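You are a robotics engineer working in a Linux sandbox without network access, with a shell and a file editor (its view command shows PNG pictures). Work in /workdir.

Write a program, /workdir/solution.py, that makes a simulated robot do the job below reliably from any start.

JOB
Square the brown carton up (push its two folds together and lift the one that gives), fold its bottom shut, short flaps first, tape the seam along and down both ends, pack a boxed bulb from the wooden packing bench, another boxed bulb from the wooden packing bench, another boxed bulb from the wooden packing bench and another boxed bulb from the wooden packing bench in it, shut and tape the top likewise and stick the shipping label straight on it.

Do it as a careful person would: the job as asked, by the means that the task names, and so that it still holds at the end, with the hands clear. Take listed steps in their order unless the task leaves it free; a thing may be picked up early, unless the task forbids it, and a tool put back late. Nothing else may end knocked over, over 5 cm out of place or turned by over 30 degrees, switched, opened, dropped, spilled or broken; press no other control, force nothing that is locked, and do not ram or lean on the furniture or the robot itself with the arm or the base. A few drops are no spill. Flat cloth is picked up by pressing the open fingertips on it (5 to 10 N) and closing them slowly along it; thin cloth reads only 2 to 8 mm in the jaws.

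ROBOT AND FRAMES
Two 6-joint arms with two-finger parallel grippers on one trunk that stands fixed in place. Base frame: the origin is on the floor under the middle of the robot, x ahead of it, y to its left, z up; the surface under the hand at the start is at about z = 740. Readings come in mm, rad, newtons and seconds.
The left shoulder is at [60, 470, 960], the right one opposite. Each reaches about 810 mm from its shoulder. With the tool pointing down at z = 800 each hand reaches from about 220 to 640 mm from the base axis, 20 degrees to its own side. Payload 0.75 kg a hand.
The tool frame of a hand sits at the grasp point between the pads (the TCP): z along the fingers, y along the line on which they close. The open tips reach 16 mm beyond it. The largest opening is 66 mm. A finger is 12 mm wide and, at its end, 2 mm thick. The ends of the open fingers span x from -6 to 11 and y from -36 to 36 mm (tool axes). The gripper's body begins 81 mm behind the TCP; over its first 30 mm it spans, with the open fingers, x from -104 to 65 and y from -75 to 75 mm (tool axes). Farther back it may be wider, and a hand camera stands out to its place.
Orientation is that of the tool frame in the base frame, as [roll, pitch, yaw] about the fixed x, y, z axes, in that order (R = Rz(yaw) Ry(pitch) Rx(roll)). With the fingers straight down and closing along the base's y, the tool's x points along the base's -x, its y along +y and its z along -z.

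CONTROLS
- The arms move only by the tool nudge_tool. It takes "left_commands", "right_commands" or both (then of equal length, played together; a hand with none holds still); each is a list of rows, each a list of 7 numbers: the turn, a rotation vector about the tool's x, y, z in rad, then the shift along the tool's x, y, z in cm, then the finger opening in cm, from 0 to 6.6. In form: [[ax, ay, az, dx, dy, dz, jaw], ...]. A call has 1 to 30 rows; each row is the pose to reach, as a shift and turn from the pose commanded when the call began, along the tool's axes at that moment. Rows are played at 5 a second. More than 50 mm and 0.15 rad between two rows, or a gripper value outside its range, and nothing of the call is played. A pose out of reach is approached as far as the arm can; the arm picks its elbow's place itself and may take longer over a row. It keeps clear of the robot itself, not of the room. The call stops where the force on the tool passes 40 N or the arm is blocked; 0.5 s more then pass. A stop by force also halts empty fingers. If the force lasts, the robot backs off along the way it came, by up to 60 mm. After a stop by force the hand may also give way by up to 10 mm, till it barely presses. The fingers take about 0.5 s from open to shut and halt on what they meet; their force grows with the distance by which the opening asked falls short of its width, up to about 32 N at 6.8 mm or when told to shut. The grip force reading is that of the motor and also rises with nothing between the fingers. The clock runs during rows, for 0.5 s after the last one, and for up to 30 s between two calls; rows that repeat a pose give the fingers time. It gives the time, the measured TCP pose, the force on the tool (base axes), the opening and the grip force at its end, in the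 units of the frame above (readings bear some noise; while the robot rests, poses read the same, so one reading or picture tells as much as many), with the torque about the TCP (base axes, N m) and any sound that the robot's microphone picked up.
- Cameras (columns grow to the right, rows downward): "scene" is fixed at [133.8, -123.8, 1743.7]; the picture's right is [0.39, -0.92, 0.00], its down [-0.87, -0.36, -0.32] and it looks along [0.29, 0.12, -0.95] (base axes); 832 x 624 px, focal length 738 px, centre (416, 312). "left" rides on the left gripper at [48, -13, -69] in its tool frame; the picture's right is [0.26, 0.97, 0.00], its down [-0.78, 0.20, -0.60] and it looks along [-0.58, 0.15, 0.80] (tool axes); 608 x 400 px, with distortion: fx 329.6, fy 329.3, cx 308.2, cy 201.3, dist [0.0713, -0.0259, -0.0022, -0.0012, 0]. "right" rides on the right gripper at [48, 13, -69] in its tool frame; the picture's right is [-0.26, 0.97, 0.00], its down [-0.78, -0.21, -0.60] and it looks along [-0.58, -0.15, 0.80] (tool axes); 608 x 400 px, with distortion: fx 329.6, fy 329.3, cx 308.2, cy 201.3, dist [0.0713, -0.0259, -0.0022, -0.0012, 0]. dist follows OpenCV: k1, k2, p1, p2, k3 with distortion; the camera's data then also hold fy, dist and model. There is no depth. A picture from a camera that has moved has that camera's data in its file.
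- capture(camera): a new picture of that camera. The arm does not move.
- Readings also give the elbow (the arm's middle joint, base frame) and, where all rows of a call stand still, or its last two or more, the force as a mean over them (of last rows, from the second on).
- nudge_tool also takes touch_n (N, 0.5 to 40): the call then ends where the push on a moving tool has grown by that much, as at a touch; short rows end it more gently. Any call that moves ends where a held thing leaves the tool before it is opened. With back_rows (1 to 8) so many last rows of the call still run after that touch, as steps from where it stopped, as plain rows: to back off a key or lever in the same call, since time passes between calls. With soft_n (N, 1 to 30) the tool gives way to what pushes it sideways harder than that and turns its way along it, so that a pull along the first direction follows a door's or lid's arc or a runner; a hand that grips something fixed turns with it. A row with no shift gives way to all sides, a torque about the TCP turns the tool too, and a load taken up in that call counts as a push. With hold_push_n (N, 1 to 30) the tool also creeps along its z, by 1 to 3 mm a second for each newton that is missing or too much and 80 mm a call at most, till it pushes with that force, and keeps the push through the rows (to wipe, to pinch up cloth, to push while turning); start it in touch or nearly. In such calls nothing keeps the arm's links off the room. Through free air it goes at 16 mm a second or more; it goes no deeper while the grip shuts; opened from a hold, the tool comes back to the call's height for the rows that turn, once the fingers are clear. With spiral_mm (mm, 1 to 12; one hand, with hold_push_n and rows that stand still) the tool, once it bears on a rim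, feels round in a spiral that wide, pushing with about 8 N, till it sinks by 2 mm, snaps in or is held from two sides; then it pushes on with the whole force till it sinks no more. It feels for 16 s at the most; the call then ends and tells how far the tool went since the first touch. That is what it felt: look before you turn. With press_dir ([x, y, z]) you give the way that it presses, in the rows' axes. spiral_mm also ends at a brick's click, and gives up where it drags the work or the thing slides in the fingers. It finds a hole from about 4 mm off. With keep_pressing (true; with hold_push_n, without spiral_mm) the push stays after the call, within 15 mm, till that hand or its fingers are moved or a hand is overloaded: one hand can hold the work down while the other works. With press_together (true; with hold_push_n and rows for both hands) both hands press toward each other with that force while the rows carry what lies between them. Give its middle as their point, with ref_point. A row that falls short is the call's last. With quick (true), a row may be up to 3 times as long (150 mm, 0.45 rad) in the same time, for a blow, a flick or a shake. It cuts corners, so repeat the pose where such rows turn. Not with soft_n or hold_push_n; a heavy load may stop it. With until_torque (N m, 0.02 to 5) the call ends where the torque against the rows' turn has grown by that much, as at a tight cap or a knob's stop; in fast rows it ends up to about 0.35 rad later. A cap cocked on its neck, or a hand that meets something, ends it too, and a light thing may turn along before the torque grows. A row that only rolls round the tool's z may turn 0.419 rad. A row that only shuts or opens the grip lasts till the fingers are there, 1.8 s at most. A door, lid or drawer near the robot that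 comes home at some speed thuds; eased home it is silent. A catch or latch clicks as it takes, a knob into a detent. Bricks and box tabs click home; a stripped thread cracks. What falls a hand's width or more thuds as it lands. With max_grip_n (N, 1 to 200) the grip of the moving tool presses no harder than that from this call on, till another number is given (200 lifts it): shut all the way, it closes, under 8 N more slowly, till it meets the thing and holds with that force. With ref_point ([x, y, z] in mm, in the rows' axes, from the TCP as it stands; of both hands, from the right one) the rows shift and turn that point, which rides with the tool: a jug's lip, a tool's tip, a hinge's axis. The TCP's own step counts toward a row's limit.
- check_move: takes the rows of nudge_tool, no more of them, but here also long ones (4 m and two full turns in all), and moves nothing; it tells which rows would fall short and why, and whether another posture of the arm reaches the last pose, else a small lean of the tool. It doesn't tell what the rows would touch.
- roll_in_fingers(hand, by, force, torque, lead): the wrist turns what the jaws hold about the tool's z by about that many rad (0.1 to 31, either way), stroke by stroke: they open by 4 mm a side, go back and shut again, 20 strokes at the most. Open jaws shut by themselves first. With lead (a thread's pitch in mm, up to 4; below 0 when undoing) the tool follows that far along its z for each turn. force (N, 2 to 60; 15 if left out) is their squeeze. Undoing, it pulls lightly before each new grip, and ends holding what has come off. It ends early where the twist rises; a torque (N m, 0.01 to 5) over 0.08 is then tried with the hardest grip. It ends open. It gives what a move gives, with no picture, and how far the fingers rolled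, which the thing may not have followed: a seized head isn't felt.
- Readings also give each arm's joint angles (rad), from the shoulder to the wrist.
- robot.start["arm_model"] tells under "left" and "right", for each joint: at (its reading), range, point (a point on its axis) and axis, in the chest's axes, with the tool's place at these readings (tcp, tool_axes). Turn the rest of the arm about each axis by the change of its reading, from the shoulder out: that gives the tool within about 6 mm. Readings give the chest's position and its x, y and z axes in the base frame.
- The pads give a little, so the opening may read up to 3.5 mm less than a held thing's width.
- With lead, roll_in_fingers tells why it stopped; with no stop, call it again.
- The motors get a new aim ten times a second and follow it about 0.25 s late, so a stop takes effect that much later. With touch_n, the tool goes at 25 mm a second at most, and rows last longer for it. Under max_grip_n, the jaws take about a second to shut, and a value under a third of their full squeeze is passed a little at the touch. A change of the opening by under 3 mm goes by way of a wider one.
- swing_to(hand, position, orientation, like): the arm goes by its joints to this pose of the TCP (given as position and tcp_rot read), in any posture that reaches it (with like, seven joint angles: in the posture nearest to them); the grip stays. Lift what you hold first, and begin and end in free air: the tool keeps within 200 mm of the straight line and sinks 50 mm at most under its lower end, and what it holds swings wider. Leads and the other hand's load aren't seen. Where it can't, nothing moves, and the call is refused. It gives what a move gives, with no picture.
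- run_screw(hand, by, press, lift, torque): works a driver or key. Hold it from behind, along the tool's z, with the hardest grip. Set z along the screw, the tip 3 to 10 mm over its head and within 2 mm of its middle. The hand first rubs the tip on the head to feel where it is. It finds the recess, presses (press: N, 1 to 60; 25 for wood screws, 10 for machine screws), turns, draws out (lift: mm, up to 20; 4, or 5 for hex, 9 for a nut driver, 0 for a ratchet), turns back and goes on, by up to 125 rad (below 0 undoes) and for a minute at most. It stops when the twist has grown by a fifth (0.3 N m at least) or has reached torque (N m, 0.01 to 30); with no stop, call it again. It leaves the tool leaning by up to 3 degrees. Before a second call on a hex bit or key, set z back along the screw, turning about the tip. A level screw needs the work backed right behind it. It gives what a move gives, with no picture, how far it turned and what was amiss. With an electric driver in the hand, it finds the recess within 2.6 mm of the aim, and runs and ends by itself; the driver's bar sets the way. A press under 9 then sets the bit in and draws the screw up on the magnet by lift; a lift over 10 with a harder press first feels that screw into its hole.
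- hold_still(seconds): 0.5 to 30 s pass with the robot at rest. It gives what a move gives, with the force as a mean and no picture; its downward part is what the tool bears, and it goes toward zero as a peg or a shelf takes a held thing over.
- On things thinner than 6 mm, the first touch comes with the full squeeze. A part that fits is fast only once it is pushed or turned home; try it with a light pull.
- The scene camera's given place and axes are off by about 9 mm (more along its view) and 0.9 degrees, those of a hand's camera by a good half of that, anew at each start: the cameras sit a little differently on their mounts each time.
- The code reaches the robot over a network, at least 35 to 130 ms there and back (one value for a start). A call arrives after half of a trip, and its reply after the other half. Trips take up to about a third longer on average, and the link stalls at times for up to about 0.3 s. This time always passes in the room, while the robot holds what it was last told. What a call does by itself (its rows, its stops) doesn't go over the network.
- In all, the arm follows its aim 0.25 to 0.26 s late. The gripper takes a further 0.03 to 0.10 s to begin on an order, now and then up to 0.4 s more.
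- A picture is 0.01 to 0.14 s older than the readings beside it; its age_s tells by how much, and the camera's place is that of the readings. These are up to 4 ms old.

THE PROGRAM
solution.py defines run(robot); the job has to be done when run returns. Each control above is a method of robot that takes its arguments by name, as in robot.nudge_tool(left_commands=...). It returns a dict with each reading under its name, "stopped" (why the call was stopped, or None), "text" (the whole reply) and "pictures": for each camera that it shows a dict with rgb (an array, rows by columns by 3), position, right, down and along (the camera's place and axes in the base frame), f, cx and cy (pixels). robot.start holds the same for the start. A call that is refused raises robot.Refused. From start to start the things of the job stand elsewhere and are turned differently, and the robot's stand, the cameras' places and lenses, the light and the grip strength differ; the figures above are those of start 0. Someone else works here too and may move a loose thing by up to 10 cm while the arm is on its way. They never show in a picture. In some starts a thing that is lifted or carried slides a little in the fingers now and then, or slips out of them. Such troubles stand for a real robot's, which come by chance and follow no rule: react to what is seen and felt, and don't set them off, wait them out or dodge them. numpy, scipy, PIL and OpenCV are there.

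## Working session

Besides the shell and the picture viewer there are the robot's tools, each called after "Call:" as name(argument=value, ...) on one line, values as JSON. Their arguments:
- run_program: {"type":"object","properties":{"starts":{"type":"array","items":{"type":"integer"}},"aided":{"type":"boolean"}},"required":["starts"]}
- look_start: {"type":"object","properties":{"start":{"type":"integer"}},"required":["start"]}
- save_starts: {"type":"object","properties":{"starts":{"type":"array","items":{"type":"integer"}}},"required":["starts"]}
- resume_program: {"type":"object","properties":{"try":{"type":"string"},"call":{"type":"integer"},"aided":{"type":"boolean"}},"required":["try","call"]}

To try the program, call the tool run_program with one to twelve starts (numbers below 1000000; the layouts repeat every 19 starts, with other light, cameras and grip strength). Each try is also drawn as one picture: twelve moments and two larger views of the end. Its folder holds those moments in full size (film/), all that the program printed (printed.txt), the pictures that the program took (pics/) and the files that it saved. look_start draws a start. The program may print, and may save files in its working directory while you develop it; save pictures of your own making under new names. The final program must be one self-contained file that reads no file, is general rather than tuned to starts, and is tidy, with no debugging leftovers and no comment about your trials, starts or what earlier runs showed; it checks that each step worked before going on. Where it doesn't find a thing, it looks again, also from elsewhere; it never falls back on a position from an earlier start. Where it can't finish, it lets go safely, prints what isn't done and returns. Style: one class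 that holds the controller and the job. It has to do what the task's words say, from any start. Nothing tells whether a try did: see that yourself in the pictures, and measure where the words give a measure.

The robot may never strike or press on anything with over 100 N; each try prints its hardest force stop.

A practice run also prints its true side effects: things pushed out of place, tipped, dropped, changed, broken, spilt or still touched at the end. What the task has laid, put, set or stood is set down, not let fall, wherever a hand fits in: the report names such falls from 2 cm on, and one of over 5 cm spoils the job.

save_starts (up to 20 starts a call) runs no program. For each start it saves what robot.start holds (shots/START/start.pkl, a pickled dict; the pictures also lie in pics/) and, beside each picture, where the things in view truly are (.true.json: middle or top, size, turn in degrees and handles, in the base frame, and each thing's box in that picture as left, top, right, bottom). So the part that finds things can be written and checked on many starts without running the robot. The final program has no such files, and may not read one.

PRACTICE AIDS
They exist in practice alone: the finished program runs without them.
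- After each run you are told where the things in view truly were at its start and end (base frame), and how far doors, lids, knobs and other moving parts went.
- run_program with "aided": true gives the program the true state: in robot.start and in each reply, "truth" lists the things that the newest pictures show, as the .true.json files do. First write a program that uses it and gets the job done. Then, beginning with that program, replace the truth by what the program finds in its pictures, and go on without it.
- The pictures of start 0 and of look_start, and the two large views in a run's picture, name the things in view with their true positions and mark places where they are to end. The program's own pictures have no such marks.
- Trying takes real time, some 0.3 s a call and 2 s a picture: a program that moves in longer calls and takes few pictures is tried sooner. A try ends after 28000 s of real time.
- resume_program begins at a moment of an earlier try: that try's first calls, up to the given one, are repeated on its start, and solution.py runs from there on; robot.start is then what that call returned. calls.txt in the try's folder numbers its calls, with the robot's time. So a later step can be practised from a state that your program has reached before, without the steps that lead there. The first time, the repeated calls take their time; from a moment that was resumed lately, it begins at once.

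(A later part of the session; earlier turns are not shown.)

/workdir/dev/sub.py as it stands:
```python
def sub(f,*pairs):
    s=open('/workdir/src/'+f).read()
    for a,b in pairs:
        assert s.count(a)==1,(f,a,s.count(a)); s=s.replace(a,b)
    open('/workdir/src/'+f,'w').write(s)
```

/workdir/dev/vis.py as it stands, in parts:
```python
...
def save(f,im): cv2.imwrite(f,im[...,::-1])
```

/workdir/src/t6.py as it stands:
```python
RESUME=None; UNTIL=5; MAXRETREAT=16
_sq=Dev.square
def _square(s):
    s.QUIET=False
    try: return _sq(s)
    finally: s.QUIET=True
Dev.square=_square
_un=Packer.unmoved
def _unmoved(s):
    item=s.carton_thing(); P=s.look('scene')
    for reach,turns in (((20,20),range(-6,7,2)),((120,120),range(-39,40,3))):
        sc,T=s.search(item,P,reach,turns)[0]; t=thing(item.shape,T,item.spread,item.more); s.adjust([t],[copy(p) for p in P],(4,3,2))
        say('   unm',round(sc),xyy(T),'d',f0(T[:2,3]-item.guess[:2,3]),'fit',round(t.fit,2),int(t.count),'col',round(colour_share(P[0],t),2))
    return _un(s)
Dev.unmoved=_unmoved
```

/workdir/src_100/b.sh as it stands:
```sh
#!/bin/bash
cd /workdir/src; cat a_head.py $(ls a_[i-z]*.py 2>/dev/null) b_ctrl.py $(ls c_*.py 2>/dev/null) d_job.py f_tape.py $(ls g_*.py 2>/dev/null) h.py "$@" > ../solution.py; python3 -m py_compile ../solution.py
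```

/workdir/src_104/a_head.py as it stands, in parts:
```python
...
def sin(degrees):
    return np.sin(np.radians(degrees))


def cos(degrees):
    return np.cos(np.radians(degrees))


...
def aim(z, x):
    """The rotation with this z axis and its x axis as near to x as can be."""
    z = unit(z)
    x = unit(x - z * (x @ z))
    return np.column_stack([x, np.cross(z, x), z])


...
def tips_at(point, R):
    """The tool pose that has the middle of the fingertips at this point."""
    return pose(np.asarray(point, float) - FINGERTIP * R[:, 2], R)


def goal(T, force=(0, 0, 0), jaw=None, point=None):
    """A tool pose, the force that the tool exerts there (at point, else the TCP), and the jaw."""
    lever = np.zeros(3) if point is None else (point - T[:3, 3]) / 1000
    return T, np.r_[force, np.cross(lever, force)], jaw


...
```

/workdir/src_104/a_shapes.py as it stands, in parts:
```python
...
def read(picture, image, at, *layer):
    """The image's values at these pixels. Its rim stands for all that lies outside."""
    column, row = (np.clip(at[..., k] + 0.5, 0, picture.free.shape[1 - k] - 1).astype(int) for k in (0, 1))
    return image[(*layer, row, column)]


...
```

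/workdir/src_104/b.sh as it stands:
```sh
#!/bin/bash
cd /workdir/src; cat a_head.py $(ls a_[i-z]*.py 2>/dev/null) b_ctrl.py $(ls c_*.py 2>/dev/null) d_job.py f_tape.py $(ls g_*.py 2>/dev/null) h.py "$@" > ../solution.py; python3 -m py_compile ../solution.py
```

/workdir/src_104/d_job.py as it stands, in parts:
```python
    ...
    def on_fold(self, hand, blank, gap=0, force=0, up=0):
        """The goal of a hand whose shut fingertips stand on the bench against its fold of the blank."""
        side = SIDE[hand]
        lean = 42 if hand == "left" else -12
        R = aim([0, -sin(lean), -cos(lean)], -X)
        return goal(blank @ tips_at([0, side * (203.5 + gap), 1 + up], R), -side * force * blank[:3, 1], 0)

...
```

Call:
run_program(starts=[110,112,116,207,211,205], aided=false)

```text
start 110: the program ran to its end; ended at 305 s after 159 calls; force stops 0; side effects: none; picture: runs/105_start110/film.png
truly, at the start (base frame, mm): brown carton middle [390.0, -140.0, 742.0], turned -90.0 degrees; boxed bulb middle [435.0, 164.0, 764.0], turned 5.0 degrees; brown carton inside top [340.0, -140.0, 823.0], turned -90.0 degrees; boxed bulb middle [450.0, 67.0, 764.0], turned -64.0 degrees; boxed bulb middle [309.0, 165.0, 764.0], turned -4.0 degrees; boxed bulb middle [303.0, 70.0, 764.0], turned 3.0 degrees; shipping label middle [575.0, 115.0, 815.0], turned -90.0 degrees; brown carton left bottom flap middle [298.0, -100.0, 748.0], turned to 0.0 degrees (shut 90.0, open 0.0); brown carton front bottom flap middle [294.0, -140.0, 742.0], turned to 0.0 degrees (shut 90.0, open 0.0); brown carton left wall middle [390.0, -100.0, 748.0], turned to 2.0 degrees (shut 90.0, open 0.0); brown carton left top flap middle [482.0, -100.0, 748.0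], turned to 0.0 degrees (shut 90.0, open 0.0); brown carton back bottom flap middle [294.0, -300.0, 751.0], turned to 0.0 degrees (shut 90.0, open 0.0); brown carton front top flap middle [486.0, -140.0, 742.0], turned to 0.0 degrees (shut 90.0, open 0.0); brown carton back wall middle [390.0, -300.0, 751.0], turned to 178.0 degrees (shut 90.0, open 0.0); brown carton back top flap middle [486.0, -300.0, 751.0], turned to 0.0 degrees (shut 90.0, open 0.0); label feeder middle [601.0, 115.0, 777.0], turned -90.0 degrees
truly, at the end (base frame, mm): brown carton middle [369.0, -30.0, 742.0], turned -91.0 degrees; boxed bulb middle [280.0, 342.0, 764.0], turned 90.0 degrees; boxed bulb middle [352.0, 340.0, 764.0], turned -90.0 degrees; boxed bulb middle [425.0, 342.0, 764.0], turned 90.0 degrees; boxed bulb middle [499.0, 338.0, 764.0], turned -92.0 degrees; shipping label middle [575.0, 115.0, 815.0], turned -90.0 degrees; brown carton right wall middle [365.0, -163.0, 823.0], turned to 82.2 degrees (shut 90.0, open 0.0); brown carton right bottom flap middle [273.0, -161.0, 823.0], turned to -0.0 degrees (shut 90.0, open 0.0); brown carton left bottom flap middle [279.0, 83.0, 823.0], turned to 0.0 degrees (shut 90.0, open 0.0); brown carton left wall middle [371.0, 81.0, 823.0], turned to 82.2 degrees (shut 90.0, open 0.0); brown carton right top flap middle [458.0, -165.0, 823.0], turned to -0.0 degrees (shut 90.0, open 0.0); brown carton back wall middle [368.0, -52.0, 904.0], turned to 97.8 degrees (shut 90.0, open 0.0); brown carton back bottom flap middle [272.0, -50.0, 904.0], turned to 0.0 degrees (shut 90.0, open 0.0); brown carton left top flap middle [464.0, 79.0, 823.0], turned to 0.0 degrees (shut 90.0, open 0.0); brown carton back top flap middle [464.0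, -54.0, 904.0], turned to 0.0 degrees (shut 90.0, open 0.0); red tape gun middle [424.0, -548.0, 769.0], turned 5.0 degrees
truly, parts that move: brown carton left bottom flap turns from 90 (shut) to 0 (open) degrees: 0 at the start, 0 to 0 on the way, 0 at the end; brown carton front bottom flap turns from 90 (shut) to 0 (open) degrees: 0 at the start, 0 to 0.3 on the way, 0.3 at the end; brown carton left wall turns from 90 (shut) to 0 (open) degrees: 2 at the start, 2 to 132.5 on the way, 82.2 at the end; brown carton left top flap turns from 90 (shut) to 0 (open) degrees: 0 at the start, 0 to 0 on the way, 0 at the end; brown carton back bottom flap turns from 90 (shut) to 0 (open) degrees: 0 at the start, 0 to 0 on the way, 0 at the end; brown carton front top flap turns from 90 (shut) to 0 (open) degrees: 0 at the start, 0 to 0.1 on the way, 0.1 at the end; brown carton back wall turns from 90 (shut) to 0 (open) degrees: 178 at the start, 47.5 to 178 on the way, 97.8 at the end; brown carton back top flap turns from 90 (shut) to 0 (open) degrees: 0 at the start, 0 to 0 on the way, 0 at the end

start 112: the program ran to its end; ended at 330 s after 172 calls; force stops 0; side effects: none; picture: runs/105_start112/film.png
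truly, at the start (base frame, mm): brown carton middle [402.0, -194.0, 742.0], turned -99.0 degrees; boxed bulb middle [477.0, 20.0, 764.0], turned -82.0 degrees; brown carton inside top [353.0, -186.0, 823.0], turned -99.0 degrees; boxed bulb middle [469.0, 205.0, 764.0], turned -20.0 degrees; boxed bulb middle [339.0, 158.0, 764.0], turned -6.0 degrees; boxed bulb middle [337.0, 81.0, 764.0], turned -7.0 degrees; shipping label middle [607.0, 145.0, 815.0], turned -65.0 degrees; brown carton left bottom flap middle [317.0, -140.0, 748.0], turned to 0.0 degrees (shut 90.0, open 0.0); brown carton front bottom flap middle [307.0, -179.0, 742.0], turned to 0.0 degrees (shut 90.0, open 0.0); brown carton left wall middle [409.0, -155.0, 748.0], turned to 2.0 degrees (shut 90.0, open 0.0); brown carton left top flap middle [500.0, -169.0, 748.0], turned to 0.0 degrees (shut 90.0, open 0.0); brown carton back bottom flap middle [282.0, -337.0, 751.0], turned to 0.0 degrees (shut 90.0, open 0.0); brown carton front top flap middle [498.0, -209.0, 742.0], turned to 0.0 degrees (shut 90.0, open 0.0); brown carton back wall middle [377.0, -352.0, 751.0], turned to 178.0 degrees (shut 90.0, open 0.0); brown carton right bottom flap middle [280.0, -377.0, 745.0], turned to -0.0 degrees (shut 90.0, open 0.0); brown carton right wall middle [371.0, -392.0, 745.0], turned to 2.0 degrees (shut 90.0, open 0.0)
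truly, at the end (base frame, mm): brown carton middle [388.0, -24.0, 742.0], turned -93.0 degrees; boxed bulb middle [289.0, 342.0, 764.0], turned 90.0 degrees; brown carton inside top [339.0, -22.0, 823.0], turned -93.0 degrees; boxed bulb middle [363.0, 342.0, 764.0], turned 90.0 degrees; boxed bulb middle [435.0, 343.0, 764.0], turned 91.0 degrees; boxed bulb middle [508.0, 338.0, 764.0], turned -90.0 degrees; shipping label middle [607.0, 145.0, 815.0], turned -65.0 degrees; brown carton right wall middle [381.0, -154.0, 823.0], turned to 84.0 degrees (shut 90.0, open 0.0); brown carton left bottom flap middle [302.0, 94.0, 823.0], turned to 0.0 degrees (shut 90.0, open 0.0); brown carton right bottom flap middle [289.0, -149.0, 823.0], turned to -0.0 degrees (shut 90.0, open 0.0); brown carton left wall middle [394.0, 89.0, 823.0], turned to 84.0 degrees (shut 90.0, open 0.0); brown carton right top flap middle [474.0, -159.0, 823.0], turned to -0.0 degrees (shut 90.0, open 0.0); brown carton back wall middle [387.0, -41.0, 905.0], turned to 96.0 degrees (shut 90.0, open 0.0); brown carton left top flap middle [487.0, 84.0, 823.0], turned to 0.0 degrees (shut 90.0, open 0.0); brown carton back bottom flap middle [291.0, -36.0, 905.0], turned to 0.0 degrees (shut 90.0, open 0.0); brown carton back top flap middle [484.0, -46.0, 905.0], turned to 0.0 degrees (shut 90.0, open 0.0)
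truly, parts that move: brown carton left bottom flap turns from 90 (shut) to 0 (open) degrees: 0 at the start, 0 to 0 on the way, 0 at the end; brown carton front bottom flap turns from 90 (shut) to 0 (open) degrees: 0 at the start, 0 to 0.6 on the way, 0.6 at the end; brown carton left wall turns from 90 (shut) to 0 (open) degrees: 2 at the start, 2 to 133.4 on the way, 84 at the end; brown carton left top flap turns from 90 (shut) to 0 (open) degrees: 0 at the start, 0 to 0 on the way, 0 at the end; brown carton back bottom flap turns from 90 (shut) to 0 (open) degrees: 0 at the start, 0 to 0 on the way, 0 at the end; brown carton front top flap turns from 90 (shut) to 0 (open) degrees: 0 at the start, 0 to 0.2 on the way, 0.2 at the end; brown carton back wall turns from 90 (shut) to 0 (open) degrees: 178 at the start, 46.6 to 178 on the way, 96 at the end; brown carton right bottom flap turns from 90 (shut) to 0 (open) degrees: -0 at the start, -0 to -0 on the way, -0 at the end
Trying to square the carton up: the carton is not where it was

start 116: the program ran to its end; ended at 335 s after 174 calls; force stops 0; side effects: none; picture: runs/105_start116/film.png
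truly, at the start (base frame, mm): brown carton middle [418.0, -231.0, 742.0], turned -100.0 degrees; boxed bulb middle [462.0, 110.0, 764.0], turned 14.0 degrees; brown carton inside top [369.0, -223.0, 823.0], turned -100.0 degrees; boxed bulb middle [470.0, 24.0, 764.0], turned -4.0 degrees; boxed bulb middle [340.0, 5.0, 764.0], turned 12.0 degrees; boxed bulb middle [347.0, 135.0, 764.0], turned 22.0 degrees; shipping label middle [609.0, 79.0, 815.0], turned -104.0 degrees; brown carton left bottom flap middle [334.0, -175.0, 748.0], turned to 0.0 degrees (shut 90.0, open 0.0); brown carton front bottom flap middle [323.0, -214.0, 742.0], turned to 0.0 degrees (shut 90.0, open 0.0); brown carton left wall middle [425.0, -192.0, 748.0], turned to 2.0 degrees (shut 90.0, open 0.0); brown carton back bottom flap middle [294.0, -371.0, 751.0], turned to 0.0 degrees (shut 90.0, open 0.0); brown carton back wall middle [389.0, -389.0, 751.0], turned to 178.0 degrees (shut 90.0, open 0.0); brown carton left top flap middle [516.0, -209.0, 748.0], turned to 0.0 degrees (shut 90.0, open 0.0); brown carton front top flap middle [513.0, -249.0, 742.0], turned to 0.0 degrees (shut 90.0, open 0.0); brown carton right bottom flap middle [291.0, -411.0, 745.0], turned to -0.0 degrees (shut 90.0, open 0.0); brown carton right wall middle [382.0, -428.0, 745.0], turned to 2.0 degrees (shut 90.0, open 0.0)
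truly, at the end (base frame, mm): brown carton middle [394.0, -45.0, 742.0], turned -93.0 degrees; boxed bulb middle [294.0, 290.0, 764.0], turned 91.0 degrees; brown carton inside top [345.0, -43.0, 823.0], turned -93.0 degrees; boxed bulb middle [365.0, 290.0, 764.0], turned 90.0 degrees; boxed bulb middle [439.0, 289.0, 764.0], turned -90.0 degrees; shipping label middle [609.0, 79.0, 815.0], turned -104.0 degrees; brown carton left bottom flap middle [308.0, 73.0, 823.0], turned to 0.0 degrees (shut 90.0, open 0.0); brown carton right wall middle [388.0, -175.0, 823.0], turned to 83.7 degrees (shut 90.0, open 0.0); brown carton right bottom flap middle [296.0, -171.0, 823.0], turned to 0.0 degrees (shut 90.0, open 0.0); brown carton left wall middle [400.0, 68.0, 823.0], turned to 83.7 degrees (shut 90.0, open 0.0); brown carton right top flap middle [480.0, -180.0, 823.0], turned to 0.0 degrees (shut 90.0, open 0.0); brown carton left top flap middle [492.0, 63.0, 823.0], turned to 0.0 degrees (shut 90.0, open 0.0); brown carton back wall middle [393.0, -62.0, 905.0], turned to 96.3 degrees (shut 90.0, open 0.0); brown carton back bottom flap middle [297.0, -58.0, 904.0], turned to 0.0 degrees (shut 90.0, open 0.0); brown carton back top flap middle [490.0, -67.0, 904.0], turned to 0.1 degrees (shut 90.0, open 0.0); red tape gun middle [525.0, -590.0, 769.0], turned -14.0 degrees
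truly, parts that move: brown carton left bottom flap turns from 90 (shut) to 0 (open) degrees: 0 at the start, 0 to 0 on the way, 0 at the end; brown carton front bottom flap turns from 90 (shut) to 0 (open) degrees: 0 at the start, 0 to 1.3 on the way, 1.2 at the end; brown carton left wall turns from 90 (shut) to 0 (open) degrees: 2 at the start, 2 to 132.4 on the way, 83.7 at the end; brown carton back bottom flap turns from 90 (shut) to 0 (open) degrees: 0 at the start, 0 to 0 on the way, 0 at the end; brown carton back wall turns from 90 (shut) to 0 (open) degrees: 178 at the start, 47.6 to 178 on the way, 96.3 at the end; brown carton left top flap turns from 90 (shut) to 0 (open) degrees: 0 at the start, 0 to 0 on the way, 0 at the end; brown carton front top flap turns from 90 (shut) to 0 (open) degrees: 0 at the start, 0 to 0.1 on the way, 0.1 at the end; brown carton right bottom flap turns from 90 (shut) to 0 (open) degrees: -0 at the start, -0 to -0 on the way, 0 at the end
Trying to square the carton up: the carton is not where it was

start 207: the program ran to its end; ended at 285 s after 157 calls; force stops 0; side effects: none; picture: runs/105_start207/film.png
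truly, at the start (base frame, mm): brown carton middle [402.0, -194.0, 742.0], turned -99.0 degrees; boxed bulb middle [477.0, 20.0, 764.0], turned -82.0 degrees; brown carton inside top [353.0, -186.0, 823.0], turned -99.0 degrees; boxed bulb middle [469.0, 205.0, 764.0], turned -20.0 degrees; boxed bulb middle [339.0, 159.0, 764.0], turned -6.0 degrees; boxed bulb middle [337.0, 81.0, 764.0], turned -7.0 degrees; shipping label middle [607.0, 145.0, 815.0], turned -65.0 degrees; label feeder middle [631.0, 157.0, 777.0], turned -65.0 degrees; brown carton left bottom flap middle [317.0, -140.0, 748.0], turned to 0.0 degrees (shut 90.0, open 0.0); brown carton front bottom flap middle [307.0, -179.0, 742.0], turned to 0.0 degrees (shut 90.0, open 0.0); brown carton left wall middle [409.0, -154.0, 748.0], turned to 2.0 degrees (shut 90.0, open 0.0); brown carton back bottom flap middle [282.0, -337.0, 751.0], turned to 0.0 degrees (shut 90.0, open 0.0); brown carton left top flap middle [500.0, -169.0, 748.0], turned to 0.0 degrees (shut 90.0, open 0.0); brown carton front top flap middle [498.0, -209.0, 742.0], turned to 0.0 degrees (shut 90.0, open 0.0); brown carton back wall middle [378.0, -352.0, 751.0], turned to 178.0 degrees (shut 90.0, open 0.0); brown carton back top flap middle [473.0, -367.0, 751.0], turned to 0.0 degrees (shut 90.0, open 0.0)
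truly, at the end (base frame, mm): brown carton middle [386.0, -25.0, 742.0], turned -94.0 degrees; boxed bulb middle [293.0, 342.0, 764.0], turned 90.0 degrees; brown carton inside top [336.0, -22.0, 823.0], turned -94.0 degrees; boxed bulb middle [367.0, 341.0, 764.0], turned 90.0 degrees; boxed bulb middle [440.0, 342.0, 764.0], turned 91.0 degrees; boxed bulb middle [514.0, 343.0, 764.0], turned -88.0 degrees; shipping label middle [607.0, 145.0, 815.0], turned -65.0 degrees; brown carton right wall middle [377.0, -154.0, 823.0], turned to 84.6 degrees (shut 90.0, open 0.0); brown carton left bottom flap middle [301.0, 95.0, 824.0], turned to 0.0 degrees (shut 90.0, open 0.0); brown carton right bottom flap middle [285.0, -148.0, 823.0], turned to 0.0 degrees (shut 90.0, open 0.0); brown carton left wall middle [394.0, 89.0, 824.0], turned to 84.6 degrees (shut 90.0, open 0.0); brown carton right top flap middle [469.0, -160.0, 823.0], turned to 0.0 degrees (shut 90.0, open 0.0); brown carton back wall middle [385.0, -40.0, 905.0], turned to 95.4 degrees (shut 90.0, open 0.0); brown carton left top flap middle [486.0, 83.0, 824.0], turned to 0.0 degrees (shut 90.0, open 0.0); brown carton back bottom flap middle [289.0, -33.0, 905.0], turned to 0.0 degrees (shut 90.0, open 0.0); brown carton back top flap middle [481.0, -46.0, 905.0], turned to 0.0 degrees (shut 90.0, open 0.0)
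truly, parts that move: brown carton left bottom flap turns from 90 (shut) to 0 (open) degrees: 0 at the start, 0 to 0 on the way, 0 at the end; brown carton front bottom flap turns from 90 (shut) to 0 (open) degrees: 0 at the start, 0 to 0.7 on the way, 0.7 at the end; brown carton left wall turns from 90 (shut) to 0 (open) degrees: 2 at the start, 2 to 133.5 on the way, 84.6 at the end; brown carton back bottom flap turns from 90 (shut) to 0 (open) degrees: 0 at the start, 0 to 0 on the way, 0 at the end; brown carton left top flap turns from 90 (shut) to 0 (open) degrees: 0 at the start, 0 to 0 on the way, 0 at the end; brown carton front top flap turns from 90 (shut) to 0 (open) degrees: 0 at the start, 0 to 0.1 on the way, 0.1 at the end; brown carton back wall turns from 90 (shut) to 0 (open) degrees: 178 at the start, 46.5 to 178 on the way, 95.4 at the end; brown carton back top flap turns from 90 (shut) to 0 (open) degrees: 0 at the start, 0 to 0 on the way, 0 at the end

start 211: the program ran to its end; ended at 332 s after 177 calls; force stops 0; side effects: none; picture: runs/105_start211/film.png
truly, at the start (base frame, mm): brown carton middle [418.0, -231.0, 742.0], turned -100.0 degrees; boxed bulb middle [462.0, 110.0, 764.0], turned 14.0 degrees; brown carton inside top [369.0, -223.0, 823.0], turned -100.0 degrees; boxed bulb middle [470.0, 24.0, 764.0], turned -4.0 degrees; boxed bulb middle [340.0, 5.0, 764.0], turned 12.0 degrees; boxed bulb middle [347.0, 135.0, 764.0], turned 22.0 degrees; shipping label middle [609.0, 79.0, 815.0], turned -104.0 degrees; brown carton left bottom flap middle [334.0, -175.0, 748.0], turned to 0.0 degrees (shut 90.0, open 0.0); brown carton left wall middle [425.0, -192.0, 748.0], turned to 2.0 degrees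 (shut 90.0, open 0.0); brown carton front bottom flap middle [323.0, -214.0, 742.0], turned to 0.0 degrees (shut 90.0, open 0.0); brown carton left top flap middle [516.0, -209.0, 748.0], turned to 0.0 degrees (shut 90.0, open 0.0); brown carton front top flap middle [513.0, -249.0, 742.0], turned to 0.0 degrees (shut 90.0, open 0.0); brown carton back bottom flap middle [294.0, -371.0, 751.0], turned to 0.0 degrees (shut 90.0, open 0.0); brown carton back wall middle [389.0, -389.0, 751.0], turned to 178.0 degrees (shut 90.0, open 0.0); brown carton back top flap middle [484.0, -406.0, 751.0], turned to 0.0 degrees (shut 90.0, open 0.0); carton leaflet middle [692.0, -240.0, 873.0], turned -90.0 degrees
truly, at the end (base frame, mm): brown carton middle [397.0, -47.0, 742.0], turned -93.0 degrees; boxed bulb middle [289.0, 288.0, 764.0], turned 90.0 degrees; brown carton inside top [348.0, -45.0, 823.0], turned -93.0 degrees; boxed bulb middle [363.0, 289.0, 764.0], turned 91.0 degrees; boxed bulb middle [437.0, 288.0, 764.0], turned -90.0 degrees; boxed bulb middle [510.0, 291.0, 764.0], turned 91.0 degrees; shipping label middle [609.0, 79.0, 815.0], turned -104.0 degrees; brown carton left bottom flap middle [310.0, 71.0, 824.0], turned to 0.0 degrees (shut 90.0, open 0.0); brown carton right wall middle [391.0, -176.0, 823.0], turned to 84.4 degrees (shut 90.0, open 0.0); brown carton right bottom flap middle [299.0, -172.0, 823.0], turned to 0.0 degrees (shut 90.0, open 0.0); brown carton left wall middle [403.0, 67.0, 824.0], turned to 84.4 degrees (shut 90.0, open 0.0); brown carton right top flap middle [484.0, -181.0, 823.0], turned to 0.0 degrees (shut 90.0, open 0.0); brown carton left top flap middle [495.0, 63.0, 824.0], turned to 0.0 degrees (shut 90.0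, open 0.0); brown carton back wall middle [397.0, -62.0, 905.0], turned to 95.6 degrees (shut 90.0, open 0.0); brown carton back bottom flap middle [300.0, -58.0, 905.0], turned to 0.0 degrees (shut 90.0, open 0.0); brown carton back top flap middle [493.0, -67.0, 905.0], turned to 0.0 degrees (shut 90.0, open 0.0)
truly, parts that move: brown carton left bottom flap turns from 90 (shut) to 0 (open) degrees: 0 at the start, 0 to 0 on the way, 0 at the end; brown carton left wall turns from 90 (shut) to 0 (open) degrees: 2 at the start, 2 to 132.8 on the way, 84.4 at the end; brown carton front bottom flap turns from 90 (shut) to 0 (open) degrees: 0 at the start, 0 to 1 on the way, 1 at the end; brown carton left top flap turns from 90 (shut) to 0 (open) degrees: 0 at the start, 0 to 0 on the way, 0 at the end; brown carton front top flap turns from 90 (shut) to 0 (open) degrees: 0 at the start, 0 to 0.1 on the way, 0.1 at the end; brown carton back bottom flap turns from 90 (shut) to 0 (open) degrees: 0 at the start, 0 to 0 on the way, 0 at the end; brown carton back wall turns from 90 (shut) to 0 (open) degrees: 178 at the start, 47.2 to 178 on the way, 95.6 at the end; brown carton back top flap turns from 90 (shut) to 0 (open) degrees: 0 at the start, 0 to 0 on the way, 0 at the end
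Trying to move the bulbs out of the way: it is not where it was

start 205: the program ran to its end; ended at 310 s after 159 calls; force stops 0; side effects: none; picture: runs/105_start205/film.png
truly, at the start (base frame, mm): brown carton middle [390.0, -140.0, 742.0], turned -90.0 degrees; boxed bulb middle [435.0, 164.0, 764.0], turned 5.0 degrees; brown carton inside top [340.0, -140.0, 823.0], turned -90.0 degrees; boxed bulb middle [450.0, 67.0, 764.0], turned -64.0 degrees; boxed bulb middle [309.0, 165.0, 764.0], turned -4.0 degrees; boxed bulb middle [303.0, 70.0, 764.0], turned 3.0 degrees; shipping label middle [575.0, 115.0, 815.0], turned -90.0 degrees; brown carton left bottom flap middle [298.0, -100.0, 748.0], turned to 0.0 degrees (shut 90.0, open 0.0); brown carton front bottom flap middle [294.0, -140.0, 742.0], turned to 0.0 degrees (shut 90.0, open 0.0); brown carton left wall middle [390.0, -100.0, 748.0], turned to 2.0 degrees (shut 90.0, open 0.0); brown carton left top flap middle [482.0, -100.0, 748.0], turned to 0.0 degrees (shut 90.0, open 0.0); brown carton back bottom flap middle [294.0, -300.0, 751.0], turned to 0.0 degrees (shut 90.0, open 0.0); brown carton front top flap middle [486.0, -140.0, 742.0], turned to 0.0 degrees (shut 90.0, open 0.0); brown carton back wall middle [390.0, -300.0, 751.0], turned to 178.0 degrees (shut 90.0, open 0.0); label feeder middle [601.0, 115.0, 777.0], turned -90.0 degrees; brown carton back top flap middle [486.0, -300.0, 751.0], turned to 0.0 degrees (shut 90.0, open 0.0)
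truly, at the end (base frame, mm): brown carton middle [364.0, -28.0, 742.0], turned -90.0 degrees; boxed bulb middle [280.0, 342.0, 764.0], turned 90.0 degrees; boxed bulb middle [352.0, 337.0, 764.0], turned -91.0 degrees; boxed bulb middle [426.0, 340.0, 764.0], turned 90.0 degrees; boxed bulb middle [498.0, 337.0, 764.0], turned -92.0 degrees; shipping label middle [575.0, 115.0, 815.0], turned -90.0 degrees; brown carton right bottom flap middle [271.0, -160.0, 823.0], turned to 0.0 degrees (shut 90.0, open 0.0); brown carton right wall middle [363.0, -160.0, 823.0], turned to 82.8 degrees (shut 90.0, open 0.0); brown carton left wall middle [364.0, 84.0, 823.0], turned to 82.8 degrees (shut 90.0, open 0.0); brown carton left bottom flap middle [272.0, 84.0, 823.0], turned to 0.0 degrees (shut 90.0, open 0.0); brown carton right top flap middle [455.0, -160.0, 823.0], turned to -0.0 degrees (shut 90.0, open 0.0); brown carton left top flap middle [457.0, 83.0, 823.0], turned to 0.0 degrees (shut 90.0, open 0.0); brown carton back wall middle [364.0, -48.0, 904.0], turned to 97.2 degrees (shut 90.0, open 0.0); brown carton back bottom flap middle [267.0, -48.0, 904.0], turned to 0.0 degrees (shut 90.0, open 0.0); brown carton back top flap middle [460.0, -48.0, 904.0], turned to 0.0 degrees (shut 90.0, open 0.0); red tape gun middle [424.0, -548.0, 769.0], turned 5.0 degrees
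truly, parts that move: brown carton left bottom flap turns from 90 (shut) to 0 (open) degrees: 0 at the start, 0 to 0 on the way, 0 at the end; brown carton front bottom flap turns from 90 (shut) to 0 (open) degrees: 0 at the start, 0 to 0.2 on the way, 0.2 at the end; brown carton left wall turns from 90 (shut) to 0 (open) degrees: 2 at the start, 2 to 132.7 on the way, 82.8 at the end; brown carton left top flap turns from 90 (shut) to 0 (open) degrees: 0 at the start, 0 to 0 on the way, 0 at the end; brown carton back bottom flap turns from 90 (shut) to 0 (open) degrees: 0 at the start, 0 to 0 on the way, 0 at the end; brown carton front top flap turns from 90 (shut) to 0 (open) degrees: 0 at the start, 0 to 0.1 on the way, 0.1 at the end; brown carton back wall turns from 90 (shut) to 0 (open) degrees: 178 at the start, 47.3 to 178 on the way, 97.2 at the end; brown carton back top flap turns from 90 (shut) to 0 (open) degrees: 0 at the start, 0 to 0 on the way, 0 at the end
```

```bash
cd /workdir; for k in 110 112 116 207 211 205; do echo == $k; grep "unm\|RETREAT" runs/105_start$k/log.txt | cut -c1-110; done; for k in 110 112 116; do echo == $k; grep "square:" runs/105_start$k/log.txt | tail -17 | head -12 | cut -c1-150; done
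```

```text
== 110
   unm 43 (388 -215 0) d [0 0] fit 1.0 120 col 1.0
   unm 43 (388 -215 0) d [0 0] fit 1.0 120 col 1.0
   unm 65 (363 -113 2) d [0 0] fit 0.99 188 col 1.0
   unm 65 (363 -113 2) d [0 0] fit 0.99 188 col 1.0
== 112
   unm 38 (390 -274 -9) d [0 0] fit 1.0 112 col 1.0
   unm 38 (390 -274 -9) d [0 0] fit 1.0 112 col 1.0
   unm 6 (408 -129 -7) d [20 -16] fit 0.72 25 col 1.0
   unm 10 (376 -233 5) d [-12 -120] fit 0.33 67 col 1.0
RETREAT RuntimeError: the carton is not where it was ['_square:2081', 'square:1196', '_unmoved:2090', 'unmoved
   unm 6 (401 -129 -5) d [12 -16] fit 0.58 24 col 1.0
   unm 10 (377 -233 5) d [-12 -120] fit 0.37 68 col 1.0
== 116
   unm 50 (402 -310 -10) d [0 0] fit 0.99 146 col 1.0
   unm 50 (402 -310 -10) d [0 0] fit 0.99 146 col 1.0
   unm 10 (397 -153 -2) d [4 -16] fit 0.97 37 col 1.0
   unm 13 (393 -241 -0) d [0 -104] fit 0.45 94 col 1.0
RETREAT RuntimeError: the carton is not where it was ['_square:2081', 'square:1196', '_unmoved:2090', 'unmoved
   unm 11 (393 -151 -0) d [0 -16] fit 0.92 37 col 1.0
   unm 13 (393 -243 -0) d [0 -108] fit 0.53 95 col 1.0
== 207
   unm 45 (391 -275 -9) d [0 0] fit 1.0 135 col 1.0
   unm 45 (391 -275 -9) d [0 0] fit 1.0 135 col 1.0
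   unm 66 (387 -113 -2) d [0 0] fit 0.99 190 col 1.0
   unm 66 (387 -113 -2) d [0 0] fit 0.99 190 col 1.0
== 211
RETREAT RuntimeError: it is not where it was ['set_aside:1108', 'pick_bulb:2039', 'pick_bulb:1070', 'confirm:1
   unm 54 (401 -311 -10) d [0 0] fit 0.99 172 col 1.0
   unm 54 (401 -311 -10) d [0 0] fit 0.99 172 col 1.0
   unm 59 (392 -141 -1) d [0 0] fit 0.99 182 col 1.0
   unm 59 (392 -141 -1) d [0 0] fit 0.99 182 col 1.0
== 205
   unm 43 (388 -217 0) d [0 0] fit 0.98 130 col 1.0
   unm 43 (388 -217 0) d [0 0] fit 0.98 130 col 1.0
   unm 60 (357 -110 1) d [0 0] fit 1.0 188 col 1.0
   unm 60 (357 -110 1) d [0 0] fit 1.0 188 col 1.0
== 110
t260.3 square:1195 l [354 117 841] e[-1 1 -2] F[0 -1 1] j0.0 | r [371 -336 846] e[0 0 -1] F[0 -1 1] j0.0
t265.3 square:1197 l [356 117 765] e[1 0 0] F[-1 0 1] j0.0 | r [368 -336 768] e[-3 0 0] F[1 0 2] j0.0
t266.4 square:1198 l [356 116 752] e[1 1 0] F[-1 2 3] j0.0 | r [366 -335 757] e[-5 -1 0] F[-9 -6 18] j0.0
t267.5 square:1200 l [355 108 752] e[0 -1 -1] F[-2 1 1] j0.0 | r [367 -335 757] e[-4 -7 0] F[-14 -9 21] j0.0
t268.9 square:1203 l [351 105 755] e[-5 -8 2] F[-2 1 2] j0.0 | r [353 -319 757] e[-2 6 0] F[2 1 -2] j0.0
t270.5 square:1205 l [355 121 751] e[-1 -1 0] F[-2 2 5] j0.0 | r [354 -334 757] e[-1 0 3] F[-5 -2 16] j0.0
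t271.2 square:1207 l [355 121 751] e[-1 0 -1] F[1 -1 2] j0.0 | r [354 -334 757] e[-2 0 1] F[-1 1 5] j0.0
t277.8 square:1210 l [356 98 753] e[0 -6 2] F[-2 8 3] j0.0 | r [355 -301 821] e[-1 0 -4] F[1 -8 -2] j0.0
t278.6 square:1210 l [356 98 753] e[0 -6 2] F[0 8 3] j0.0 | r [355 -299 824] e[-1 2 -2] F[0 -8 -1] j0.0
t284.1 square:1214 l [357 99 752] e[2 -5 2] F[0 8 1] j0.0 | r [352 -148 916] e[-1 7 4] F[0 -6 12] j0.0
t285.2 square:1215 l [358 102 751] e[2 -3 0] F[1 1 1] j0.0 | r [352 -145 916] e[-1 5 4] F[-2 -6 17] j0.0
t287.8 square:1216 l [355 205 882] e[-1 1 -1] F[2 -2 -2] j0.0
== 112
t254.5 square:1195 l [393 118 842] e[-1 1 -1] F[0 0 1] j0.0 | r [382 -337 845] e[-1 -1 -1] F[0 1 1] j0.0
RETREAT RuntimeError: the carton is not where it was ['_square:2081', 'square:1196', '_unmoved:2090', 'unmoved:901']
t286.1 square:1195 l [393 117 842] e[-1 0 -1] F[0 0 2] j0.0 | r [382 -335 845] e[-1 1 -1] F[1 0 1] j0.0
t289.4 square:1197 l [395 118 766] e[1 1 1] F[-1 1 1] j0.0 | r [382 -335 768] e[-1 1 -1] F[1 0 1] j0.0
t290.6 square:1198 l [395 116 753] e[1 1 0] F[-1 1 2] j0.0 | r [381 -334 757] e[-2 -1 0] F[-3 -3 7] j0.0
t291.6 square:1200 l [396 110 752] e[2 1 0] F[-2 2 1] j0.0 | r [381 -334 757] e[-2 -7 0] F[-12 -10 15] j0.0
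t293.1 square:1203 l [375 105 753] e[-7 -8 0] F[4 -2 -2] j0.0 | r [382 -318 757] e[0 7 1] F[-2 -1 2] j0.0
t294.7 square:1205 l [380 121 752] e[-2 0 1] F[-5 4 8] j0.0 | r [380 -334 756] e[-2 0 2] F[-6 -3 18] j0.0
t295.6 square:1207 l [380 121 752] e[-2 0 -1] F[2 -1 -1] j0.0 | r [380 -334 757] e[-2 0 0] F[1 2 0] j0.0
t302.2 square:1210 l [381 99 754] e[-1 -5 3] F[-3 12 3] j0.0 | r [384 -303 821] e[2 -3 -4] F[1 -10 1] j0.0
t303.1 square:1210 l [381 99 754] e[0 -5 3] F[-1 9 2] j0.0 | r [384 -301 825] e[2 -1 0] F[0 -9 1] j0.0
t308.5 square:1214 l [381 99 752] e[-1 -5 1] F[-1 9 0] j0.0 | r [380 -151 917] e[1 5 5] F[-2 -9 13] j0.0
== 116
t262.5 square:1195 l [395 93 842] e[1 0 -1] F[1 0 2] j0.0 | r [391 -360 846] e[-1 0 -1] F[0 -1 1] j0.0
RETREAT RuntimeError: the carton is not where it was ['_square:2081', 'square:1196', '_unmoved:2090', 'unmoved:901']
t292.7 square:1195 l [395 95 843] e[0 0 0] F[0 0 1] j0.0 | r [390 -358 846] e[-2 0 -1] F[0 0 1] j0.0
t295.7 square:1197 l [394 96 764] e[0 1 -1] F[-3 2 2] j0.0 | r [388 -357 767] e[-3 1 -2] F[1 0 1] j0.0
t296.8 square:1198 l [395 95 752] e[1 1 -1] F[-2 2 2] j0.0 | r [388 -358 757] e[-4 -2 0] F[-5 -3 11] j0.0
t297.8 square:1200 l [393 87 752] e[-2 0 -1] F[-2 2 2] j0.0 | r [388 -357 757] e[-4 -7 0] F[-12 -7 16] j0.0
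t299.0 square:1203 l [377 85 752] e[-6 -6 -1] F[3 -1 -3] j0.0 | r [382 -340 757] e[-1 5 0] F[4 -2 -1] j0.0
t300.5 square:1205 l [382 100 752] e[-1 -1 1] F[-2 2 4] j0.0 | r [383 -355 757] e[0 -1 2] F[-4 -1 14] j0.0
t301.3 square:1207 l [382 100 752] e[-1 -1 -1] F[2 -2 -1] j0.0 | r [383 -355 757] e[-1 -1 0] F[2 1 0] j0.0
t307.9 square:1210 l [381 78 754] e[-2 -6 3] F[0 9 0] j0.0 | r [384 -324 821] e[1 -1 -4] F[1 -8 0] j0.0
t308.7 square:1210 l [381 78 754] e[-2 -6 3] F[-2 9 3] j0.0 | r [384 -323 824] e[1 1 -1] F[2 -7 -1] j0.0
t314.1 square:1214 l [383 79 753] e[-1 -5 1] F[-1 9 1] j0.0 | r [382 -170 917] e[2 6 5] F[1 -7 13] j0.0
```

```bash
cd /workdir; for k in 207 211 205; do echo == $k; grep "square:" runs/105_start$k/log.txt | sed -n 3,8p | cut -c1-150; done; grep -h "RETREAT" runs/09[6-9]_*/log.txt runs/10[0-3]_*/log.txt | sed "s/\[.*//" | sort | uniq -c | sort -rn; grep "confirm" runs/105_start211/log.txt | head -8
```

```text
== 207
t246.8 square:1198 l [397 116 752] e[2 0 0] F[-2 2 2] j0.0 | r [374 -335 756] e[-4 -2 -1] F[-8 -4 14] j0.0
t247.7 square:1200 l [399 112 752] e[3 3 -1] F[-3 4 6] j0.0 | r [378 -333 756] e[0 -6 0] F[-6 -3 3] j0.0
t249.1 square:1203 l [376 105 752] e[-6 -7 -1] F[2 -2 -3] j0.0 | r [383 -321 756] e[0 3 0] F[-3 -4 5] j0.0
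t250.6 square:1205 l [382 121 752] e[0 -1 2] F[-2 2 6] j0.0 | r [382 -334 756] e[-1 0 2] F[-4 -2 14] j0.0
t251.4 square:1207 l [381 122 752] e[-1 1 -1] F[2 -1 -2] j0.0 | r [380 -334 756] e[-2 0 -1] F[3 1 -2] j0.0
t258.0 square:1210 l [378 97 754] e[-4 -7 3] F[-1 11 3] j0.0 | r [384 -306 821] e[2 -2 -4] F[0 -9 0] j0.0
== 211
t293.6 square:1198 l [395 89 753] e[1 2 0] F[-2 2 1] j0.0 | r [386 -362 757] e[-4 -1 0] F[-5 -2 9] j0.0
t294.6 square:1200 l [393 82 752] e[-1 1 -1] F[-2 2 2] j0.0 | r [386 -362 757] e[-4 -7 0] F[-13 -8 17] j0.0
t296.0 square:1203 l [376 82 752] e[-7 -8 -1] F[3 -2 -3] j0.0 | r [381 -341 757] e[-1 6 0] F[3 -1 0] j0.0
t297.7 square:1205 l [382 99 752] e[0 0 2] F[0 0 3] j0.0 | r [381 -355 757] e[-2 0 3] F[-5 -2 15] j0.0
t298.5 square:1207 l [381 100 752] e[-1 1 -1] F[2 -3 -1] j0.0 | r [380 -356 757] e[-2 0 0] F[0 0 0] j0.0
t305.1 square:1210 l [379 76 754] e[-3 -6 2] F[-2 10 2] j0.0 | r [383 -325 821] e[1 -2 -4] F[1 -9 0] j0.0
== 205
t271.3 square:1198 l [354 118 752] e[1 0 -1] F[-1 1 2] j0.0 | r [358 -333 757] e[-3 -2 0] F[-10 -7 15] j0.0
t272.3 square:1200 l [353 113 753] e[0 1 0] F[-1 2 1] j0.0 | r [358 -333 757] e[-3 -8 0] F[-11 -10 18] j0.0
t273.5 square:1203 l [349 105 756] e[-5 -8 3] F[-1 0 2] j0.0 | r [354 -319 757] e[-1 6 0] F[2 1 -2] j0.0
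t275.1 square:1205 l [354 121 751] e[-1 0 1] F[-2 1 4] j0.0 | r [355 -334 757] e[0 0 3] F[-3 -3 16] j0.0
t275.9 square:1207 l [354 121 751] e[-1 0 -1] F[2 -2 1] j0.0 | r [354 -334 757] e[0 0 1] F[3 2 2] j0.0
t282.5 square:1210 l [354 99 753] e[-1 -5 3] F[-1 9 2] j0.0 | r [354 -299 821] e[-1 1 -4] F[-1 -7 -2] j0.0
     42 RETREAT <run_path>.Mishap: the arm was stopped 
     36 RETREAT <run_path>.Mishap: forced drop 
     13 RETREAT <run_path>.Mishap: the tape gun is not to be seen 
     12 RETREAT <run_path>.Mishap: a pose is out of reach 
     10 RETREAT <run_path>.Mishap: the bulb is not in the fingers 
      7 RETREAT <run_path>.Mishap: it is not where it was 
      5 RETREAT <run_path>.Mishap: the tape gun sits badly in the fingers 
      2 RETREAT <run_path>.Mishap: the pictures do not agree 
      2     if s.retreats>MAXRETREAT: raise SystemError('too many retreats')
      1 RETREAT <run_path>.Mishap: the tape gun is not in the fingers 
      1 RETREAT <run_path>.Mishap: the blank does not open 
   confirm bulb_ (349 139 22) d [5.7 5. ] -0.7 fit 0.35 37 tint 0.11 [35 20 35]
RETREAT RuntimeError: it is not where it was ['set_aside:1108', 'pick_bulb:2039', 'pick_bulb:1070', 'confirm:1990', 'confirm:889']
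   confirm bulb_ (425 184 25) d [0.8 1.7] -0.1 fit 1.0 28 tint 1.0 [100 100 63]
   confirm bulb_ (287 288 90) d [-0.4  2.2] 0.2 fit 0.97 30 tint 1.0 [97 97 62]
   confirm bulb_ (459 109 14) d [0.3 1.2] 0.3 fit 1.0 26 tint 0.96 [100 100 65]
   confirm bulb_ (361 288 91) d [0.4 2.3] 1.0 fit 1.0 26 tint 0.96 [100 100 69]
   confirm bulb_ (468 23 176) d [0.2 2. ] 0.7 fit 1.0 20 tint 0.95 [100 100 100]
   confirm bulb_ (435 287 90) d [1.7 0.9] 0.2 fit 1.0 20 tint 0.95 [100 100 100]
```

```bash
cd /workdir; python3 dev/m.py 104_start113 3 0.7 200,150,832,624 458 471 473 476 480 484 && cp /tmp/m.png /tmp/m1.png; python3 dev/m.py 104_start118 3 0.7 200,150,832,624 473 486 488 491 495 499 && cp /tmp/m.png /tmp/m2.png; python3 - <<'E'
from PIL import Image
a,b=Image.open('/tmp/m1.png'),Image.open('/tmp/m2.png')
M=Image.new('RGB',(a.width,a.height+b.height));M.paste(a,(0,0));M.paste(b,(0,a.height));M.save('/tmp/m.png')
E
```

```text
(1326, 662)
(1326, 662)
```

View /tmp/m.png

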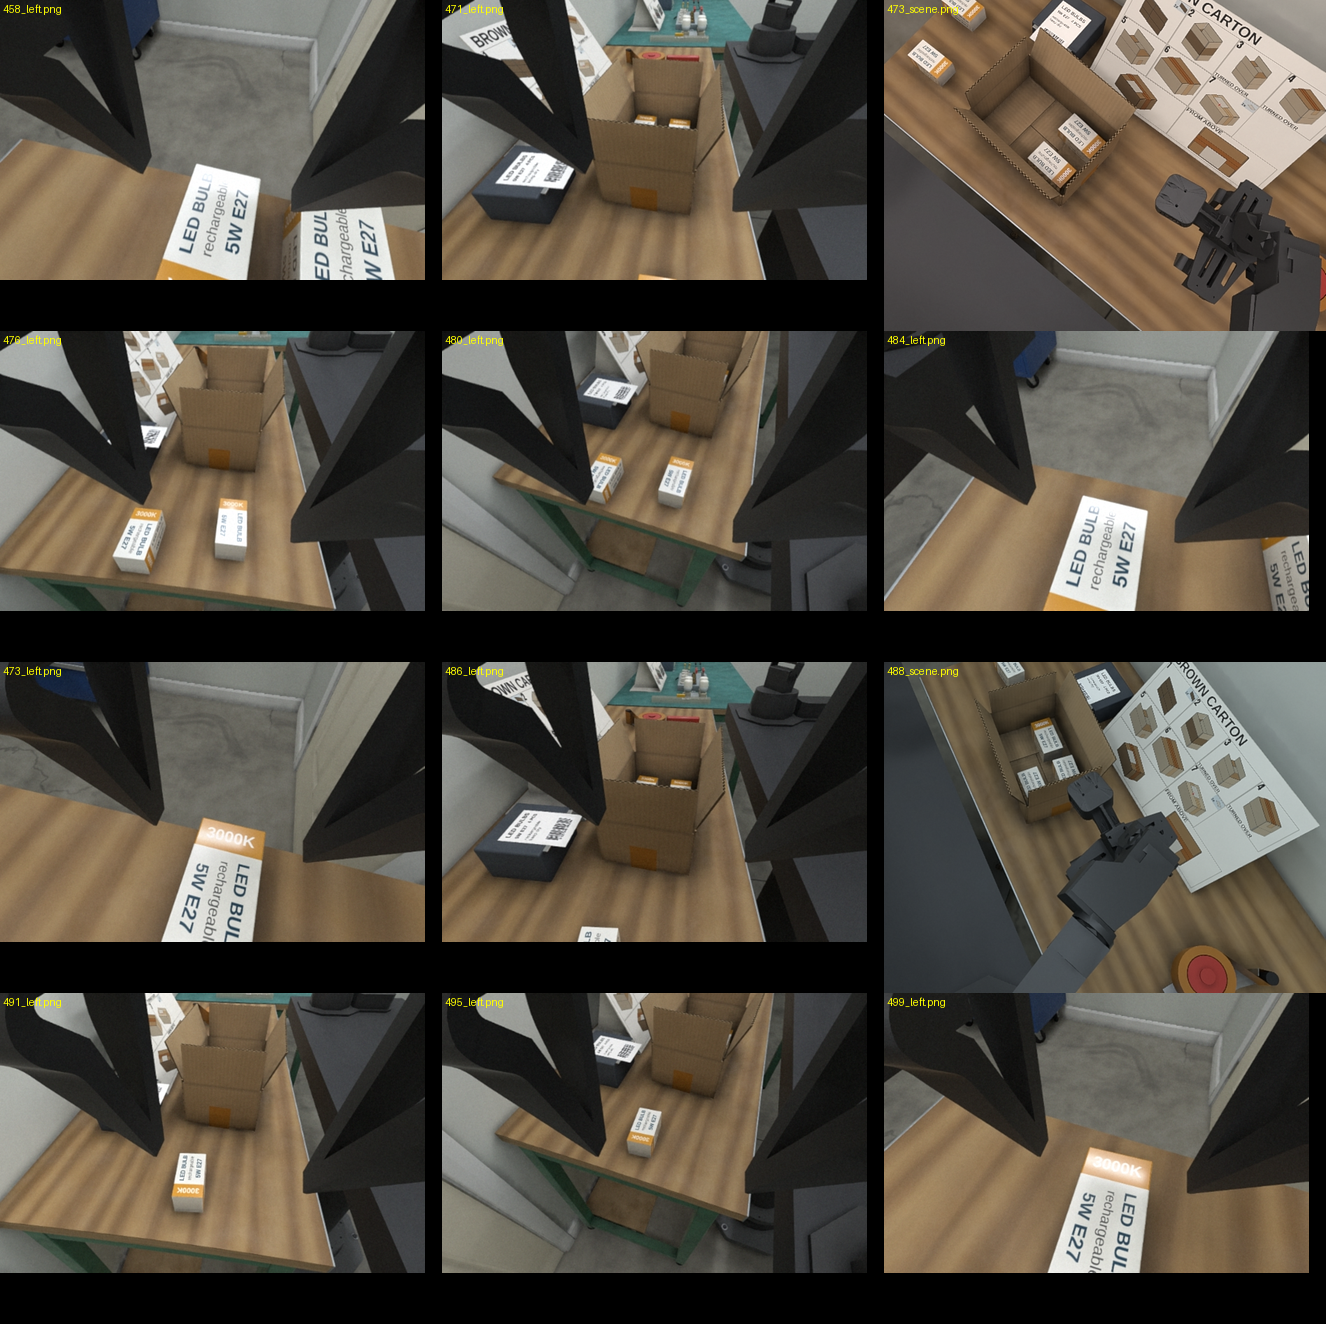

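```bash
cd /workdir/src; python3 - <<'E'
exec(open('/workdir/dev/sub.py').read())
sub('d_job.py',('''        lean = 42 if hand == "left" else -12
        R = aim([0, -sin(lean), -cos(lean)], -X)
        return goal(blank @ tips_at([0, side * (203.5 + gap), 1 + up], R)''','''        lean, height = (42, 1) if hand == "left" else (-12, 3.2)
        R = aim([0, -sin(lean), -cos(lean)], -X)
        return goal(blank @ tips_at([0, side * (203.5 + gap), height + up], R)'''))
E
./b.sh t6.py
```

```text
(no output)
```

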